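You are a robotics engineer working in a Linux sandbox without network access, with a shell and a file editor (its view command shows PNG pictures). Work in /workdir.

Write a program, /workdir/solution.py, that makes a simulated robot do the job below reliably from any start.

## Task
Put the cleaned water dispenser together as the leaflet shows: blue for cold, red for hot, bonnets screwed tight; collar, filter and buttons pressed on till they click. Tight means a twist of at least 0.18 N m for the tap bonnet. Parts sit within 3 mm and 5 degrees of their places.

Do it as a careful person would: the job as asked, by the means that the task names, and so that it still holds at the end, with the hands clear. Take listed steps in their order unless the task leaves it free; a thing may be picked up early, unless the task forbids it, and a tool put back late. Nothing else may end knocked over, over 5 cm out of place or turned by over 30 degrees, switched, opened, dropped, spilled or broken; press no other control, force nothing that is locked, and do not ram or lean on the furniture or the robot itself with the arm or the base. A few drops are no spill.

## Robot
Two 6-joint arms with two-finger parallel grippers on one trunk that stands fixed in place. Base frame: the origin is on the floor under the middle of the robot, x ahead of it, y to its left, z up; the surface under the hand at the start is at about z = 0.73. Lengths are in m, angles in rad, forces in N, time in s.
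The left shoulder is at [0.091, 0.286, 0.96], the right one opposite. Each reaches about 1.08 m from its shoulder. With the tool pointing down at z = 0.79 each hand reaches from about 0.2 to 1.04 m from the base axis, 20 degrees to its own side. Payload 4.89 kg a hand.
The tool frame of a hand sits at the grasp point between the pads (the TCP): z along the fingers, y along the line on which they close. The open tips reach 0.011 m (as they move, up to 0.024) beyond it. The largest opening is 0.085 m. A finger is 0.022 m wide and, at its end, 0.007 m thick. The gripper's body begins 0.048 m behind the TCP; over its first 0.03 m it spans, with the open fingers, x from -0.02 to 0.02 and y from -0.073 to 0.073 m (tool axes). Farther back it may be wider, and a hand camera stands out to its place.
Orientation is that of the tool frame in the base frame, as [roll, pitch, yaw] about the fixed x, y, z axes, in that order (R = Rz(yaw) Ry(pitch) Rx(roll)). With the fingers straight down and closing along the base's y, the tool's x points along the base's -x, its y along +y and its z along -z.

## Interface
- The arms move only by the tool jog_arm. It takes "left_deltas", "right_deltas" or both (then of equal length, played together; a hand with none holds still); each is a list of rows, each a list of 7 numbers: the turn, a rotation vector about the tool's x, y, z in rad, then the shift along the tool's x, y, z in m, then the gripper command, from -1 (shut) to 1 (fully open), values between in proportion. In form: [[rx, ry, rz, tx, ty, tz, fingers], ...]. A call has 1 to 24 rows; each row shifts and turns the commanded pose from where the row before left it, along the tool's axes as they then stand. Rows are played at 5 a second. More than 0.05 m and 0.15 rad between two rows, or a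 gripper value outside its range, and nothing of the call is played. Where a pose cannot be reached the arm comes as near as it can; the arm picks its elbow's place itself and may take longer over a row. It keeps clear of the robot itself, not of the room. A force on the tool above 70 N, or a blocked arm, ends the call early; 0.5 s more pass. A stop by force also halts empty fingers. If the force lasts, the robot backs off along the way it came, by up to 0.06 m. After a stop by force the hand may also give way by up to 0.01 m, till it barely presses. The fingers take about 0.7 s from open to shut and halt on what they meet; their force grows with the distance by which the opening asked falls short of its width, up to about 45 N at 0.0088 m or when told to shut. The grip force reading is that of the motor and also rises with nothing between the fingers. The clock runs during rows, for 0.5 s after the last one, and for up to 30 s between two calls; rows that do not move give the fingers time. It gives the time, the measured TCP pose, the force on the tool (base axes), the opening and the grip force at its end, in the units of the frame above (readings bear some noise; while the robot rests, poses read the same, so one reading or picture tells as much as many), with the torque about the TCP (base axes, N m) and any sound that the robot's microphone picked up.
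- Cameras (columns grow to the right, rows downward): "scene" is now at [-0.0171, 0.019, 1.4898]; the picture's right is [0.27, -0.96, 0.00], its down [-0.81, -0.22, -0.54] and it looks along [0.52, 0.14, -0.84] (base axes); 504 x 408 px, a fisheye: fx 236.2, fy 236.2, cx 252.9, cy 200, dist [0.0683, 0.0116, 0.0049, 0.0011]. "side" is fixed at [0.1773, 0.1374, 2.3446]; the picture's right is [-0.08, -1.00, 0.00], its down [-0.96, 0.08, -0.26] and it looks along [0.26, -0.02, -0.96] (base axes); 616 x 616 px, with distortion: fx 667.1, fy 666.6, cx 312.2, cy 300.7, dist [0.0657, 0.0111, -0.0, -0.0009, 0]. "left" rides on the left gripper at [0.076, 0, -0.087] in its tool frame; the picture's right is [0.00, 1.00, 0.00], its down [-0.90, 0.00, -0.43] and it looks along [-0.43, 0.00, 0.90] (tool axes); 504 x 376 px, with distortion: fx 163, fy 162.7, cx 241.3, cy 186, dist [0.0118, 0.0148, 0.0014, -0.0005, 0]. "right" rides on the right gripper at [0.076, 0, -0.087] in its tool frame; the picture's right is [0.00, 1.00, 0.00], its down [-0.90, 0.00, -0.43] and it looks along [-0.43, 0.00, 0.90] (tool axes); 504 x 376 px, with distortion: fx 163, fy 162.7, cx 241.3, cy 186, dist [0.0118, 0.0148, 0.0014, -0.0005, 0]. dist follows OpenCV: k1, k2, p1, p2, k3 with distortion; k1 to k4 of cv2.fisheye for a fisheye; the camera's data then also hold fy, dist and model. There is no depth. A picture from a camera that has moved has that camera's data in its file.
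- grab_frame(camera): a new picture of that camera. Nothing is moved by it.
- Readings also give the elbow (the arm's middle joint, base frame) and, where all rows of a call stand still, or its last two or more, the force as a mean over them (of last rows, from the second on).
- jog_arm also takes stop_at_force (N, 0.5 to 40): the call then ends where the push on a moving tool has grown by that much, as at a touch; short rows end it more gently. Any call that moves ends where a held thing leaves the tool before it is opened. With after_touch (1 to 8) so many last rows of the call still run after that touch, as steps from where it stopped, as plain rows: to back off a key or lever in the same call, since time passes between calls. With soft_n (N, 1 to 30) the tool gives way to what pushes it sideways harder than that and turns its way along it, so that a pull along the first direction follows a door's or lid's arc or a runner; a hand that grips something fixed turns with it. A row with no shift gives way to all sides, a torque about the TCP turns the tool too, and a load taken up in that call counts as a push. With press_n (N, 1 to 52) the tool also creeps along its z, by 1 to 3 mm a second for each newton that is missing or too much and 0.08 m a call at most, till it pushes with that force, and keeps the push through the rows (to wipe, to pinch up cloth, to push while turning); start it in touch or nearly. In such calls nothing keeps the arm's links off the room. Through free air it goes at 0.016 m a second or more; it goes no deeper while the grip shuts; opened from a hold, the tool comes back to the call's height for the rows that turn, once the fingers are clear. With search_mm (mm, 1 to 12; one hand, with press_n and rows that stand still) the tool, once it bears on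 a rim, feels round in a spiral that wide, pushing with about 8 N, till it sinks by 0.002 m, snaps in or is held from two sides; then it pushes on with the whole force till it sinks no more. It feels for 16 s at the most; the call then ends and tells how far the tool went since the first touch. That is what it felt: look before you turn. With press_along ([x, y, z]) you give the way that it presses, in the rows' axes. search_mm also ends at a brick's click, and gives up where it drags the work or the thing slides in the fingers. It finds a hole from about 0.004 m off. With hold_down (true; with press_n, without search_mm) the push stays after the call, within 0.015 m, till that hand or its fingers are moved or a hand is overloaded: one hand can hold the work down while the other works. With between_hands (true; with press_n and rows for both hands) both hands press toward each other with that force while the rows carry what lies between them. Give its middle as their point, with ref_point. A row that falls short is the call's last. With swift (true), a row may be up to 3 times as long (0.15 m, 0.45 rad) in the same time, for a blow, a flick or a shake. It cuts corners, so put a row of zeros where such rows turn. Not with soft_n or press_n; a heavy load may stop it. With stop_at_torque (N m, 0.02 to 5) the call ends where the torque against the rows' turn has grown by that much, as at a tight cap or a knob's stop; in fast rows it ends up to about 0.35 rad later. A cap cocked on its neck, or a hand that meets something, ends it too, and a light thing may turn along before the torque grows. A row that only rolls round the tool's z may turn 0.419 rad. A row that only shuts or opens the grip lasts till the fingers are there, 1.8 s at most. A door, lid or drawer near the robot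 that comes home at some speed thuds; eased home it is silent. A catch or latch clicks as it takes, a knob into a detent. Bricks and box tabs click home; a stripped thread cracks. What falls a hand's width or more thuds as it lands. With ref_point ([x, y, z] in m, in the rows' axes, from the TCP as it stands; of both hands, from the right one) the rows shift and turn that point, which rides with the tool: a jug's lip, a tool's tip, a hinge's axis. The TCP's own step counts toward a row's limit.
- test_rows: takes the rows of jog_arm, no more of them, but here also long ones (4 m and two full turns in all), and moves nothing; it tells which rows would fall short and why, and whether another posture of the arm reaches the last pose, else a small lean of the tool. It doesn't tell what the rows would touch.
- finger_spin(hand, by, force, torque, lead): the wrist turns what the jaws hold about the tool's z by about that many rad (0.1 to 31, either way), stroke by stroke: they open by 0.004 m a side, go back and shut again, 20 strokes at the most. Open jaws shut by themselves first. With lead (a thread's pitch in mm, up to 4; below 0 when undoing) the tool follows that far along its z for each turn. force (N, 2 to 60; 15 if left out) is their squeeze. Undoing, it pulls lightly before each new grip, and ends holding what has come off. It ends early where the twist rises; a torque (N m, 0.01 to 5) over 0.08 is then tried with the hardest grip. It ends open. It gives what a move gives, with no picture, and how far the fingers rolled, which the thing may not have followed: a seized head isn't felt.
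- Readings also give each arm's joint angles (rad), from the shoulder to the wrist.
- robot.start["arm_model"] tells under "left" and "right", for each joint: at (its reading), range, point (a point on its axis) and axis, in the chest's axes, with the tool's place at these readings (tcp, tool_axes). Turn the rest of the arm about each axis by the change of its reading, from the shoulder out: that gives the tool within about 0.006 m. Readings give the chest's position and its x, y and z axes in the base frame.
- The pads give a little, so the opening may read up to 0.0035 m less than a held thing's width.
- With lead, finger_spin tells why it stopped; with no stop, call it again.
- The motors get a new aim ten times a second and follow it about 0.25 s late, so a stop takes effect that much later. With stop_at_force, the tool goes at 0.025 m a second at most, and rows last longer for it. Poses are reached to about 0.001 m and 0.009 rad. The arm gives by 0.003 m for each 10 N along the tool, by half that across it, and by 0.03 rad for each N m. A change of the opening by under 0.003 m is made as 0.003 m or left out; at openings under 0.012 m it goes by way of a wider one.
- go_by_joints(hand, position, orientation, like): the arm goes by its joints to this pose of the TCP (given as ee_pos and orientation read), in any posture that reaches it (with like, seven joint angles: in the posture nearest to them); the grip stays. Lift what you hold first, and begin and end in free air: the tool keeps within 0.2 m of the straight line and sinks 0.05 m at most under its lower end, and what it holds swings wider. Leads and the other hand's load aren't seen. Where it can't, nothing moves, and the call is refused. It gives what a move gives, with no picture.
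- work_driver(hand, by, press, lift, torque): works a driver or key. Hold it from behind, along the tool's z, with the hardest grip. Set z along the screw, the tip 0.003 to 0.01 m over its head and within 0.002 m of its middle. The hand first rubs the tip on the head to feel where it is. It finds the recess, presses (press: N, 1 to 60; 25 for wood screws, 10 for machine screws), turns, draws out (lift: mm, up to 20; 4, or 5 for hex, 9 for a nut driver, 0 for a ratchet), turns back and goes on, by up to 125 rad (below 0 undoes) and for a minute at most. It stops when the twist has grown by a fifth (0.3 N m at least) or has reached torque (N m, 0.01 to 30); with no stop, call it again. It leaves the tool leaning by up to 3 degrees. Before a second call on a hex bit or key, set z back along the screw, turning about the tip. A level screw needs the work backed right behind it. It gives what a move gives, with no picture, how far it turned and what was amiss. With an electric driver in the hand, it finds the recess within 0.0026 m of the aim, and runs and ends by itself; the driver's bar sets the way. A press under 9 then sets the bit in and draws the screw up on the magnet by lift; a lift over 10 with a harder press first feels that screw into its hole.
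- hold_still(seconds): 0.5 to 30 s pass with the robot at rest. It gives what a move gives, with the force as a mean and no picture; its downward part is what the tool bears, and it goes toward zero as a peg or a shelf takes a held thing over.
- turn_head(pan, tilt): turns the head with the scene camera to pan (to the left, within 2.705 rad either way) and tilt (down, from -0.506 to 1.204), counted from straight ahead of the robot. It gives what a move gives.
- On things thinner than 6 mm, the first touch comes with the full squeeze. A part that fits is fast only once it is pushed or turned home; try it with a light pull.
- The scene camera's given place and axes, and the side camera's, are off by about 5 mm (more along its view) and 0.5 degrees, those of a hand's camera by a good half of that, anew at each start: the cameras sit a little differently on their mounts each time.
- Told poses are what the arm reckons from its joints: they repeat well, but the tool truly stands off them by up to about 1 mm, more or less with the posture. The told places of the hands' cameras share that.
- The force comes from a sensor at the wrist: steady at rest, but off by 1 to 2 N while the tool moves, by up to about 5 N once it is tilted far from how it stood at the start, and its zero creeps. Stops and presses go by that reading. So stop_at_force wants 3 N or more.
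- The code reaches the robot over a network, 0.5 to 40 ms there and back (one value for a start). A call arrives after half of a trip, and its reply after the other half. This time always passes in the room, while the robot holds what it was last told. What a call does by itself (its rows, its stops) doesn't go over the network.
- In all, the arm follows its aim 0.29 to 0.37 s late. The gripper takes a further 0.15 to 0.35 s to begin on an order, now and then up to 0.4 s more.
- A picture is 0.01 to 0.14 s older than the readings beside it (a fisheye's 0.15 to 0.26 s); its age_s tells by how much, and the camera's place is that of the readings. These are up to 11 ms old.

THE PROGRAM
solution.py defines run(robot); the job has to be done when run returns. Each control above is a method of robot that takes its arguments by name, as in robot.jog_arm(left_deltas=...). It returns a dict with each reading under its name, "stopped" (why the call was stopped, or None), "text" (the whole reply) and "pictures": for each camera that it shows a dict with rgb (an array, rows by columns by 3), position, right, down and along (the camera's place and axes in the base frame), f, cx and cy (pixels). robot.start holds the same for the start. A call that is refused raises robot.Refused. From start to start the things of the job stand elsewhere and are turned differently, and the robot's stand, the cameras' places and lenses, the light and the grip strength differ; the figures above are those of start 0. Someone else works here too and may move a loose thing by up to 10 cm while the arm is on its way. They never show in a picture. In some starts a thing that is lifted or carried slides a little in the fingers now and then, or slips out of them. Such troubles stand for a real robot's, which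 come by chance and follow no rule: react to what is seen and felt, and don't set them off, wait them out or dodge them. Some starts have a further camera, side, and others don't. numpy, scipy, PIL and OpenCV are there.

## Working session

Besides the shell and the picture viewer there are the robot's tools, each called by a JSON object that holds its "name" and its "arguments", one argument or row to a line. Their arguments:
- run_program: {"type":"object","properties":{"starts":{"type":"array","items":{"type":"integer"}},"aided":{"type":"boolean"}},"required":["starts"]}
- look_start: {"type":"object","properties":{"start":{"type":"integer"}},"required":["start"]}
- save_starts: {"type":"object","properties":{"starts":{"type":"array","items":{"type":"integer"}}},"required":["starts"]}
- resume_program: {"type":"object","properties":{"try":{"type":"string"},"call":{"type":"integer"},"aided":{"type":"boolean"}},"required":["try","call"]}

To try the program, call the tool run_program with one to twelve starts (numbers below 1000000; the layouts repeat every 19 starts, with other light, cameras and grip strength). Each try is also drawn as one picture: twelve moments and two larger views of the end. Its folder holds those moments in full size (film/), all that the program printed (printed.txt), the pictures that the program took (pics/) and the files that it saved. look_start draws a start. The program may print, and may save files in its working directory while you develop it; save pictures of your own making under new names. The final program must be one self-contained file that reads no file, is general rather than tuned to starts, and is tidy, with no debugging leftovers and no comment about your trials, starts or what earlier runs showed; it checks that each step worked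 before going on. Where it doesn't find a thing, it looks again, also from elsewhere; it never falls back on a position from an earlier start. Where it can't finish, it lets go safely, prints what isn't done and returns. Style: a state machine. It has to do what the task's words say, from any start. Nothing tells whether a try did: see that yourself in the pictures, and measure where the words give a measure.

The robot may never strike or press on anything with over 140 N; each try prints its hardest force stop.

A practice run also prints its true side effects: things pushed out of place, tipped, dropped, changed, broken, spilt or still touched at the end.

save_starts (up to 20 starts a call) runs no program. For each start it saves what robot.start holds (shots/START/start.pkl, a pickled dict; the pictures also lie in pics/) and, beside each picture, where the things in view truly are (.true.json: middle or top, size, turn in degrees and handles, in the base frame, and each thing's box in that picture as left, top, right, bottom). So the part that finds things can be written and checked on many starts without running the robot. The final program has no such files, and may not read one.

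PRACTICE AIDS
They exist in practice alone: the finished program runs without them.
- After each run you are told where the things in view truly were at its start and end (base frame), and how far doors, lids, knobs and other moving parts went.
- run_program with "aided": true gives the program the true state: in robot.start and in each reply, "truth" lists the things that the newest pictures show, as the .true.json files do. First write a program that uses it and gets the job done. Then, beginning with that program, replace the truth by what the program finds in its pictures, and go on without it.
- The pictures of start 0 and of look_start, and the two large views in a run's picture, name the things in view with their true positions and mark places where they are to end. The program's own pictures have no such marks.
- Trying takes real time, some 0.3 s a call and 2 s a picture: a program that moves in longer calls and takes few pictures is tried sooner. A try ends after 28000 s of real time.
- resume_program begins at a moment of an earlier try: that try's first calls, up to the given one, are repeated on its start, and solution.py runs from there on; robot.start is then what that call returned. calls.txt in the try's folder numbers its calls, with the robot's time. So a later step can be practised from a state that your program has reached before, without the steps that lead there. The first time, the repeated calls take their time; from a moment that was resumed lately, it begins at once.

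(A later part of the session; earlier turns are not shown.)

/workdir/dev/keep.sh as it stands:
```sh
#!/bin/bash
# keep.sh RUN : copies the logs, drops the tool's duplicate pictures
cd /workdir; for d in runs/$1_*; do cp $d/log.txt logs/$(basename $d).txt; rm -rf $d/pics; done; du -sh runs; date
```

{"name": "run_program", "arguments": {
  "starts": [211,213,214,215,216,217,218,219],
  "aided": true
}}

```text
start 211: the program ran to its end; ended at 414 s after 193 calls; force stops 0; side effects: none; picture: runs/048_start211/film.png
truly, at the start (base frame, m): tank baffle middle [0.51, 0.276, 0.756], turned 11.0 degrees; tap valve middle [0.599, -0.203, 0.759], turned -41.0 degrees; tap spring middle [0.285, 0.007, 0.742], turned 79.0 degrees; tap valve middle [0.445, 0.158, 0.759], turned -127.0 degrees; tap spring middle [0.337, 0.126, 0.742], turned 90.0 degrees; drip pan middle [0.361, 0.379, 0.742], turned -180.0 degrees; drip grille middle [0.366, -0.252, 0.741], turned -97.0 degrees; bottle collar middle [0.502, -0.328, 0.758], turned -99.0 degrees; air filter middle [0.268, -0.149, 0.743], turned -13.0 degrees; tap bonnet middle [0.452, -0.154, 0.74], turned 24.0 degrees; tap button middle [0.382, 0.167, 0.738], turned 48.0 degrees; tap bonnet middle [0.354, -0.365, 0.74], turned 23.0 degrees; tap button middle [0.345, -0.134, 0.738], turned 169.0 degrees; desk water dispenser middle [0.47, 0.0, 0.837], turned -90.0 degrees; leaflet middle [0.805, 0.269, 0.863], turned -85.0 degrees; pack of surface wipes middle [0.85, -0.48, 0.756], turned -82.0 degrees
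truly, at the end (base frame, m): tank baffle middle [0.51, 0.276, 0.756], turned 11.0 degrees; tap valve middle [0.599, -0.203, 0.759], turned -41.0 degrees; tap spring middle [0.285, 0.007, 0.742], turned 79.0 degrees; tap valve middle [0.445, 0.158, 0.759], turned -127.0 degrees; tap spring middle [0.337, 0.126, 0.742], turned 90.0 degrees; drip pan middle [0.37, 0.0, 0.746], turned 90.0 degrees; drip grille middle [0.369, 0.001, 0.76], turned -90.0 degrees; bottle collar middle [0.502, -0.328, 0.758], turned -99.0 degrees; air filter middle [0.268, -0.149, 0.743], turned -13.0 degrees; tap bonnet middle [0.452, -0.154, 0.74], turned 24.0 degrees; tap button middle [0.382, 0.167, 0.738], turned 48.0 degrees; tap bonnet middle [0.354, -0.365, 0.74], turned 23.0 degrees; tap button middle [0.345, -0.134, 0.738], turned 169.0 degrees
The dispenser is put together.

start 213: the program ran to its end; ended at 424 s after 226 calls; force stops 0; side effects: none; picture: runs/048_start213/film.png
truly, at the start (base frame, m): tank baffle middle [0.774, -0.162, 0.756], turned 42.0 degrees; tap valve middle [0.889, 0.44, 0.759], turned 113.0 degrees; tap spring middle [0.637, 0.004, 0.742], turned 97.0 degrees; tap valve middle [0.912, -0.16, 0.759], turned -158.0 degrees; tap spring middle [0.995, -0.044, 0.742], turned -156.0 degrees; drip pan middle [0.834, -0.331, 0.742], turned -175.0 degrees; drip grille middle [0.922, 0.292, 0.741], turned 88.0 degrees; bottle collar middle [0.663, 0.491, 0.758], turned -9.0 degrees; air filter middle [1.008, 0.142, 0.743], turned 34.0 degrees; tap bonnet middle [0.709, 0.241, 0.74], turned -129.0 degrees; tap button middle [0.948, -0.028, 0.738], turned -170.0 degrees; tap bonnet middle [0.745, 0.31, 0.74], turned -27.0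 degrees; tap button middle [0.543, 0.285, 0.738], turned -26.0 degrees; leaflet middle [0.484, -0.243, 0.863], turned 85.0 degrees; pack of surface wipes middle [0.45, 0.58, 0.756], turned 98.0 degrees
truly, at the end (base frame, m): tank baffle middle [0.774, -0.162, 0.756], turned 42.0 degrees; tap valve middle [0.889, 0.44, 0.759], turned 113.0 degrees; tap spring middle [0.637, 0.004, 0.742], turned 97.0 degrees; tap valve middle [0.912, -0.16, 0.759], turned -158.0 degrees; tap spring middle [0.995, -0.044, 0.742], turned -156.0 degrees; drip pan middle [0.449, 0.294, 0.742], turned -89.0 degrees; drip grille middle [0.922, 0.292, 0.741], turned 88.0 degrees; bottle collar middle [0.663, 0.491, 0.758], turned -9.0 degrees; air filter middle [1.008, 0.142, 0.743], turned 34.0 degrees; tap bonnet middle [0.709, 0.241, 0.74], turned -129.0 degrees; tap button middle [0.948, -0.028, 0.738], turned -170.0 degrees; tap bonnet middle [0.745, 0.31, 0.74], turned -27.0 degrees; tap button middle [0.543, 0.285, 0.738], turned -26.0 degrees; leaflet middle [0.484, -0.243, 0.863], turned 85.0 degrees
drip pan: it slipped out of the fingers
drip pan: it does not go down between the rails
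Not done: drip pan, grille, baffle, collar, filter, cold valve, hot valve, cold spring, hot spring, cold bonnet, hot bonnet, cold button, hot button

start 214: the program ran to its end; ended at 385 s after 190 calls; force stops 0; side effects: none; picture: runs/048_start214/film.png
truly, at the start (base frame, m): tank baffle middle [0.639, -0.42, 0.756], turned -153.0 degrees; tap valve middle [0.743, 0.237, 0.759], turned 63.0 degrees; tap spring middle [0.763, -0.336, 0.742], turned -177.0 degrees; tap valve middle [0.631, -0.327, 0.759], turned 97.0 degrees; tap spring middle [0.666, -0.558, 0.742], turned 77.0 degrees; drip pan middle [0.832, -0.474, 0.742], turned -121.0 degrees; drip grille middle [0.858, 0.15, 0.741], turned -139.0 degrees; bottle collar middle [0.62, 0.165, 0.758], turned 59.0 degrees; air filter middle [0.836, 0.038, 0.743], turned 124.0 degrees; tap bonnet middle [0.757, 0.31, 0.74], turned -113.0 degrees; tap button middle [0.763, -0.235, 0.738], turned -125.0 degrees; tap bonnet middle [0.575, 0.317, 0.74], turned -102.0 degrees; tap button middle [0.601, 0.024, 0.738], turned 93.0 degrees; leaflet middle [0.409, -0.428, 0.863], turned 84.0 degrees; desk water dispenser middle [0.73, -0.1, 0.837], turned 90.0 degrees
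truly, at the end (base frame, m): tank baffle middle [0.639, -0.42, 0.756], turned -153.0 degrees; tap valve middle [0.743, 0.237, 0.759], turned 63.0 degrees; tap spring middle [0.763, -0.336, 0.742], turned -177.0 degrees; tap valve middle [0.631, -0.327, 0.759], turned 97.0 degrees; tap spring middle [0.666, -0.558, 0.742], turned 77.0 degrees; drip pan middle [0.83, -0.1, 0.746], turned 89.0 degrees; drip grille middle [0.83, -0.1, 0.76], turned -91.0 degrees; bottle collar middle [0.62, 0.165, 0.758], turned 59.0 degrees; air filter middle [0.836, 0.038, 0.743], turned 124.0 degrees; tap bonnet middle [0.757, 0.31, 0.74], turned -113.0 degrees; tap button middle [0.763, -0.235, 0.738], turned -125.0 degrees; tap bonnet middle [0.575, 0.317, 0.74], turned -102.0 degrees; tap button middle [0.601, 0.024, 0.738], turned 93.0 degrees; leaflet middle [0.409, -0.428, 0.863], turned 84.0 degrees
The dispenser is put together.

start 215: the program ran to its end; ended at 478 s after 212 calls; force stops 0; side effects: none; picture: runs/048_start215/film.png
truly, at the start (base frame, m): tank baffle middle [0.611, 0.276, 0.756], turned -43.0 degrees; tap valve middle [0.669, -0.322, 0.759], turned -69.0 degrees; tap spring middle [0.717, 0.184, 0.742], turned -153.0 degrees; tap valve middle [0.419, 0.151, 0.759], turned -85.0 degrees; tap spring middle [0.645, 0.105, 0.742], turned 54.0 degrees; drip pan middle [0.494, 0.109, 0.742], turned -75.0 degrees; drip grille middle [0.561, -0.291, 0.741], turned -66.0 degrees; bottle collar middle [0.78, -0.466, 0.758], turned -87.0 degrees; air filter middle [0.403, -0.377, 0.743], turned -118.0 degrees; tap bonnet middle [0.748, -0.247, 0.74], turned -22.0 degrees; tap button middle [0.387, 0.013, 0.738], turned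 53.0 degrees; tap bonnet middle [0.466, -0.237, 0.74], turned 142.0 degrees; tap button middle [0.365, -0.119, 0.738], turned 107.0 degrees; desk water dispenser middle [0.57, -0.1, 0.837], turned -90.0 degrees; leaflet middle [0.875, 0.186, 0.863], turned -89.0 degrees
truly, at the end (base frame, m): tank baffle middle [0.611, 0.276, 0.756], turned -43.0 degrees; tap valve middle [0.669, -0.322, 0.759], turned -69.0 degrees; tap spring middle [0.717, 0.184, 0.742], turned -153.0 degrees; tap valve middle [0.419, 0.151, 0.759], turned -85.0 degrees; drip pan middle [0.471, -0.101, 0.746], turned 90.0 degrees; drip grille middle [0.472, -0.1, 0.76], turned -90.0 degrees; bottle collar middle [0.78, -0.466, 0.758], turned -87.0 degrees; air filter middle [0.403, -0.377, 0.743], turned -118.0 degrees; tap bonnet middle [0.748, -0.247, 0.74], turned -22.0 degrees; tap button middle [0.387, 0.013, 0.738], turned 53.0 degrees; tap bonnet middle [0.466, -0.237, 0.74], turned 142.0 degrees; tap button middle [0.365, -0.119, 0.738], turned 107.0 degrees
The dispenser is put together.

start 216: the program ran to its end; ended at 405 s after 189 calls; force stops 0; side effects: none; picture: runs/048_start216/film.png
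truly, at the start (base frame, m): tank baffle middle [0.66, 0.293, 0.756], turned 148.0 degrees; tap valve middle [0.426, 0.194, 0.759], turned 152.0 degrees; tap spring middle [0.576, 0.153, 0.742], turned -45.0 degrees; tap valve middle [0.53, 0.404, 0.759], turned 135.0 degrees; tap spring middle [0.441, 0.141, 0.742], turned -76.0 degrees; drip pan middle [0.506, 0.188, 0.742], turned -90.0 degrees; drip grille middle [0.433, -0.216, 0.741], turned 77.0 degrees; bottle collar middle [0.584, -0.24, 0.758], turned -155.0 degrees; tap bonnet middle [0.385, -0.021, 0.74], turned -36.0 degrees; tap button middle [0.394, 0.101, 0.738], turned -153.0 degrees; tap bonnet middle [0.452, -0.419, 0.74], turned -38.0 degrees; tap button middle [0.661, 0.171, 0.738], turned -141.0 degrees; desk water dispenser middle [0.57, 0.0, 0.837], turned -90.0 degrees
truly, at the end (base frame, m): tank baffle middle [0.66, 0.293, 0.756], turned 148.0 degrees; tap valve middle [0.426, 0.194, 0.759], turned 152.0 degrees; tap spring middle [0.576, 0.153, 0.742], turned -45.0 degrees; tap valve middle [0.53, 0.404, 0.759], turned 135.0 degrees; tap spring middle [0.441, 0.141, 0.742], turned -76.0 degrees; drip pan middle [0.471, -0.001, 0.746], turned 90.0 degrees; drip grille middle [0.472, -0.001, 0.76], turned -90.0 degrees; bottle collar middle [0.584, -0.24, 0.758], turned -155.0 degrees; air filter middle [0.781, -0.046, 0.743], turned 133.0 degrees; tap bonnet middle [0.385, -0.021, 0.74], turned -36.0 degrees; tap button middle [0.394, 0.101, 0.738], turned -153.0 degrees; tap bonnet middle [0.452, -0.419, 0.74], turned -38.0 degrees; tap button middle [0.661, 0.171, 0.738], turned -141.0 degrees
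The dispenser is put together.

start 217: the program ran to its end; ended at 485 s after 222 calls; force stops 0; side effects: none; picture: runs/048_start217/film.png
truly, at the start (base frame, m): tank baffle middle [0.635, 0.306, 0.756], turned -86.0 degrees; tap valve middle [0.586, -0.057, 0.759], turned 42.0 degrees; tap valve middle [0.545, 0.361, 0.759], turned 152.0 degrees; tap spring middle [0.497, 0.271, 0.742], turned 110.0 degrees; drip pan middle [0.442, 0.49, 0.742], turned -106.0 degrees; drip grille middle [0.418, -0.148, 0.741], turned -97.0 degrees; bottle collar middle [0.75, -0.183, 0.758], turned -91.0 degrees; air filter middle [0.561, -0.263, 0.743], turned 21.0 degrees; tap bonnet middle [0.593, -0.11, 0.74], turned 174.0 degrees; tap button middle [0.446, 0.281, 0.738], turned -171.0 degrees; tap bonnet middle [0.496, -0.197, 0.74], turned -40.0 degrees; tap button middle [0.417, -0.299, 0.738], turned 22.0 degrees; desk water dispenser middle [0.57, 0.1, 0.837], turned -90.0 degrees; leaflet middle [0.853, 0.488, 0.863], turned -79.0 degrees
truly, at the end (base frame, m): tank baffle middle [0.635, 0.306, 0.756], turned -86.0 degrees; tap valve middle [0.586, -0.057, 0.759], turned 42.0 degrees; tap valve middle [0.545, 0.361, 0.759], turned 152.0 degrees; tap spring middle [0.497, 0.271, 0.742], turned 110.0 degrees; drip pan middle [0.471, 0.101, 0.746], turned 90.0 degrees; drip grille middle [0.47, 0.099, 0.76], turned 90.0 degrees; bottle collar middle [0.75, -0.183, 0.758], turned -91.0 degrees; air filter middle [0.561, -0.263, 0.743], turned 21.0 degrees; tap bonnet middle [0.593, -0.11, 0.74], turned 174.0 degrees; tap button middle [0.446, 0.281, 0.738], turned -171.0 degrees; tap bonnet middle [0.496, -0.197, 0.74],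 turned -40.0 degrees; tap button middle [0.417, -0.299, 0.738], turned 22.0 degrees
The dispenser is put together.

start 218: the program ran to its end; ended at 484 s after 222 calls; force stops 0; side effects: none; picture: runs/048_start218/film.png
truly, at the start (base frame, m): tank baffle middle [0.612, 0.352, 0.756], turned -122.0 degrees; tap valve middle [0.55, -0.278, 0.759], turned -152.0 degrees; tap spring middle [0.481, 0.49, 0.742], turned 16.0 degrees; tap valve middle [0.412, 0.52, 0.759], turned -43.0 degrees; tap spring middle [0.634, 0.245, 0.742], turned -126.0 degrees; drip pan middle [0.413, 0.329, 0.742], turned -79.0 degrees; drip grille middle [0.418, -0.162, 0.741], turned -90.0 degrees; bottle collar middle [0.673, -0.214, 0.758], turned -172.0 degrees; air filter middle [0.694, -0.08, 0.743], turned -175.0 degrees; tap bonnet middle [0.589, -0.072, 0.74], turned -175.0 degrees; tap button middle [0.511, 0.262, 0.738], turned -79.0 degrees; tap bonnet middle [0.48, -0.089, 0.74], turned 9.0 degrees; tap button middle [0.485, -0.18, 0.738], turned 176.0 degrees; desk water dispenser middle [0.57, 0.1, 0.837], turned -90.0 degrees
truly, at the end (base frame, m): tank baffle middle [0.612, 0.352, 0.756], turned -122.0 degrees; tap valve middle [0.55, -0.278, 0.759], turned -152.0 degrees; tap spring middle [0.481, 0.49, 0.742], turned 16.0 degrees; tap valve middle [0.412, 0.52, 0.759], turned -43.0 degrees; tap spring middle [0.634, 0.245, 0.742], turned -126.0 degrees; drip pan middle [0.471, 0.101, 0.746], turned -90.0 degrees; drip grille middle [0.472, 0.1, 0.76], turned 90.0 degrees; bottle collar middle [0.673, -0.214, 0.758], turned -172.0 degrees; air filter middle [0.694, -0.08, 0.743], turned -175.0 degrees; tap bonnet middle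 [0.589, -0.072, 0.74], turned -175.0 degrees; tap button middle [0.511, 0.262, 0.738], turned -79.0 degrees; tap bonnet middle [0.48, -0.089, 0.74], turned 9.0 degrees; tap button middle [0.485, -0.18, 0.738], turned 176.0 degrees
The dispenser is put together.

start 219: the program ran to its end; ended at 386 s after 181 calls; force stops 0; side effects: none; picture: runs/048_start219/film.png
truly, at the start (base frame, m): tank baffle middle [0.594, 0.197, 0.756], turned -67.0 degrees; tap valve middle [0.805, -0.178, 0.759], turned -30.0 degrees; tap spring middle [0.32, 0.311, 0.742], turned 68.0 degrees; tap valve middle [0.545, 0.104, 0.759], turned 106.0 degrees; tap spring middle [0.735, 0.051, 0.742], turned 155.0 degrees; drip pan middle [0.444, 0.164, 0.742], turned 128.0 degrees; drip grille middle [0.408, -0.258, 0.741], turned 94.0 degrees; bottle collar middle [0.619, -0.439, 0.758], turned 19.0 degrees; air filter middle [0.639, -0.207, 0.743], turned -34.0 degrees; tap bonnet middle [0.604, -0.282, 0.74], turned 2.0 degrees; tap button middle [0.398, 0.344, 0.738], turned -150.0 degrees; tap bonnet middle [0.456, -0.408, 0.74], turned -52.0 degrees; tap button middle [0.327, -0.131, 0.738], turned 21.0 degrees; desk water dispenser middle [0.52, -0.05, 0.837], turned -90.0 degrees
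truly, at the end (base frame, m): tank baffle middle [0.594, 0.197, 0.756], turned -67.0 degrees; tap valve middle [0.805, -0.178, 0.759], turned -30.0 degrees; tap spring middle [0.32, 0.311, 0.742], turned 68.0 degrees; tap valve middle [0.545, 0.104, 0.759], turned 106.0 degrees; tap spring middle [0.735, 0.051, 0.742], turned 155.0 degrees; drip pan middle [0.421, -0.049, 0.746], turned 90.0 degrees; drip grille middle [0.42, -0.049, 0.76], turned -90.0 degrees; bottle collar middle [0.619, -0.439, 0.758], turned 19.0 degrees; air filter middle [0.639, -0.207, 0.743], turned -34.0 degrees; tap bonnet middle [0.604, -0.282, 0.74], turned 2.0 degrees; tap button middle [0.398, 0.344, 0.738], turned -150.0 degrees; tap bonnet middle [0.456, -0.408, 0.74], turned -52.0 degrees; tap button middle [0.327, -0.131, 0.738], turned 21.0 degrees
The dispenser is put together.
```

```bash
cd /workdir && sh dev/keep.sh 048; cp bak/final_v4.py solution.py; grep -c DEBUG solution.py; wc -l solution.py; du -sh /workdir; awk 'length>120' solution.py | wc -l; ls logs | tail -12
```

```text
811M	runs
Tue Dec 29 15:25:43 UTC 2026
0
2169 solution.py
974M	/workdir
0
046_start155.txt
046_start160.txt
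046_start162.txt
046_start168.txt
048_start211.txt
048_start213.txt
048_start214.txt
048_start215.txt
048_start216.txt
048_start217.txt
048_start218.txt
048_start219.txt
```

```bash
cd /workdir && du -sh runs/* | sort -h | tail -8; du -sh * | sort -h | tail -8; grep -h "grille-pan" logs/048_* | head -20; wc -l src/*.py; ls runs/047_start219* 
```

```text
25M	runs/046_start154
26M	runs/040_start203
28M	runs/046_start160
29M	runs/038_start118
29M	runs/046_start168
31M	runs/046_start162
33M	runs/027_start175
37M	runs/046_start152
340K	dev
740K	logs
1.3M	bak
1.3M	start0
1.8M	keep118
23M	tmp
135M	shots
811M	runs
      grille-pan [14.  2.  9.] tilt 0 yaw 1.0 pan-seat [-0.  0.] believed [0.3 0.4]
      grille-pan [11.  1.  6.] tilt 14 yaw 0.0 pan-seat [-0.  0.] believed [0.3 0.4]
      grille-pan [11.  1.  6.] tilt 14 yaw 0.0 pan-seat [-0.  0.] believed [0.3 0.4]
      grille-pan [1. 1. 0.] tilt 0 yaw 0.0 pan-seat [-0.  0.] believed [0.3 0.4]
      grille-pan [14.  2.  9.] tilt 0 yaw 0.0 pan-seat [0. 0.] believed [ 0.4 -0.2]
      grille-pan [12. -1.  6.] tilt 14 yaw 0.0 pan-seat [0. 0.] believed [ 0.4 -0.2]
      grille-pan [12. -1.  6.] tilt 14 yaw 0.0 pan-seat [0. 0.] believed [ 0.4 -0.2]
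      grille-pan [0. 0. 0.] tilt 0 yaw 0.0 pan-seat [0. 0.] believed [ 0.4 -0.2]
      grille-pan [16.  2.  9.] tilt 0 yaw 1.0 pan-seat [-1.  1.] believed [0.7 0.4]
      grille-pan [ 6. -1.  5.] tilt 12 yaw 0.0 pan-seat [-1.  1.] believed [0.7 0.4]
      grille-pan [ 6. -1.  5.] tilt 12 yaw 0.0 pan-seat [-1.  1.] believed [0.7 0.4]
      grille-pan [-0. -1.  5.] tilt 11 yaw 0.0 pan-seat [-1.  1.] believed [0.7 0.4]
      grille-pan [-0. -2.  5.] tilt 11 yaw 0.0 pan-seat [-1.  1.] believed [0.7 0.4]
      grille-pan [-1. -1.  0.] tilt 0 yaw 0.0 pan-seat [-1.  1.] believed [0.7 0.4]
      grille-pan [-1. -1.  0.] tilt 0 yaw 0.0 pan-seat [-1.  1.] believed [0.7 0.4]
      grille-pan [15.  2.  9.] tilt 0 yaw 0.0 pan-seat [-1.  1.] believed [0.7 0.3]
      grille-pan [12. -0.  6.] tilt 14 yaw 0.0 pan-seat [-1.  1.] believed [0.7 0.3]
      grille-pan [12. -0.  6.] tilt 14 yaw 0.0 pan-seat [-1.  1.] believed [0.7 0.3]
      grille-pan [-1.  0.  0.] tilt 0 yaw 0.0 pan-seat [-1.  1.] believed [0.7 0.3]
      grille-pan [ 8. -1.  6.] tilt 13 yaw 0.0 pan-seat [-1.  1.] believed [ 0.4 -0.6]
    32 src/a_head.py
   297 src/b_shapes.py
   143 src/c_arm.py
   417 src/d_plan.py
   124 src/e_motion.py
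   186 src/f1_view.py
   409 src/f2_sight.py
   594 src/g_job.py
  2202 total
calls.txt
film
film.png
printed.txt
solution.py
```

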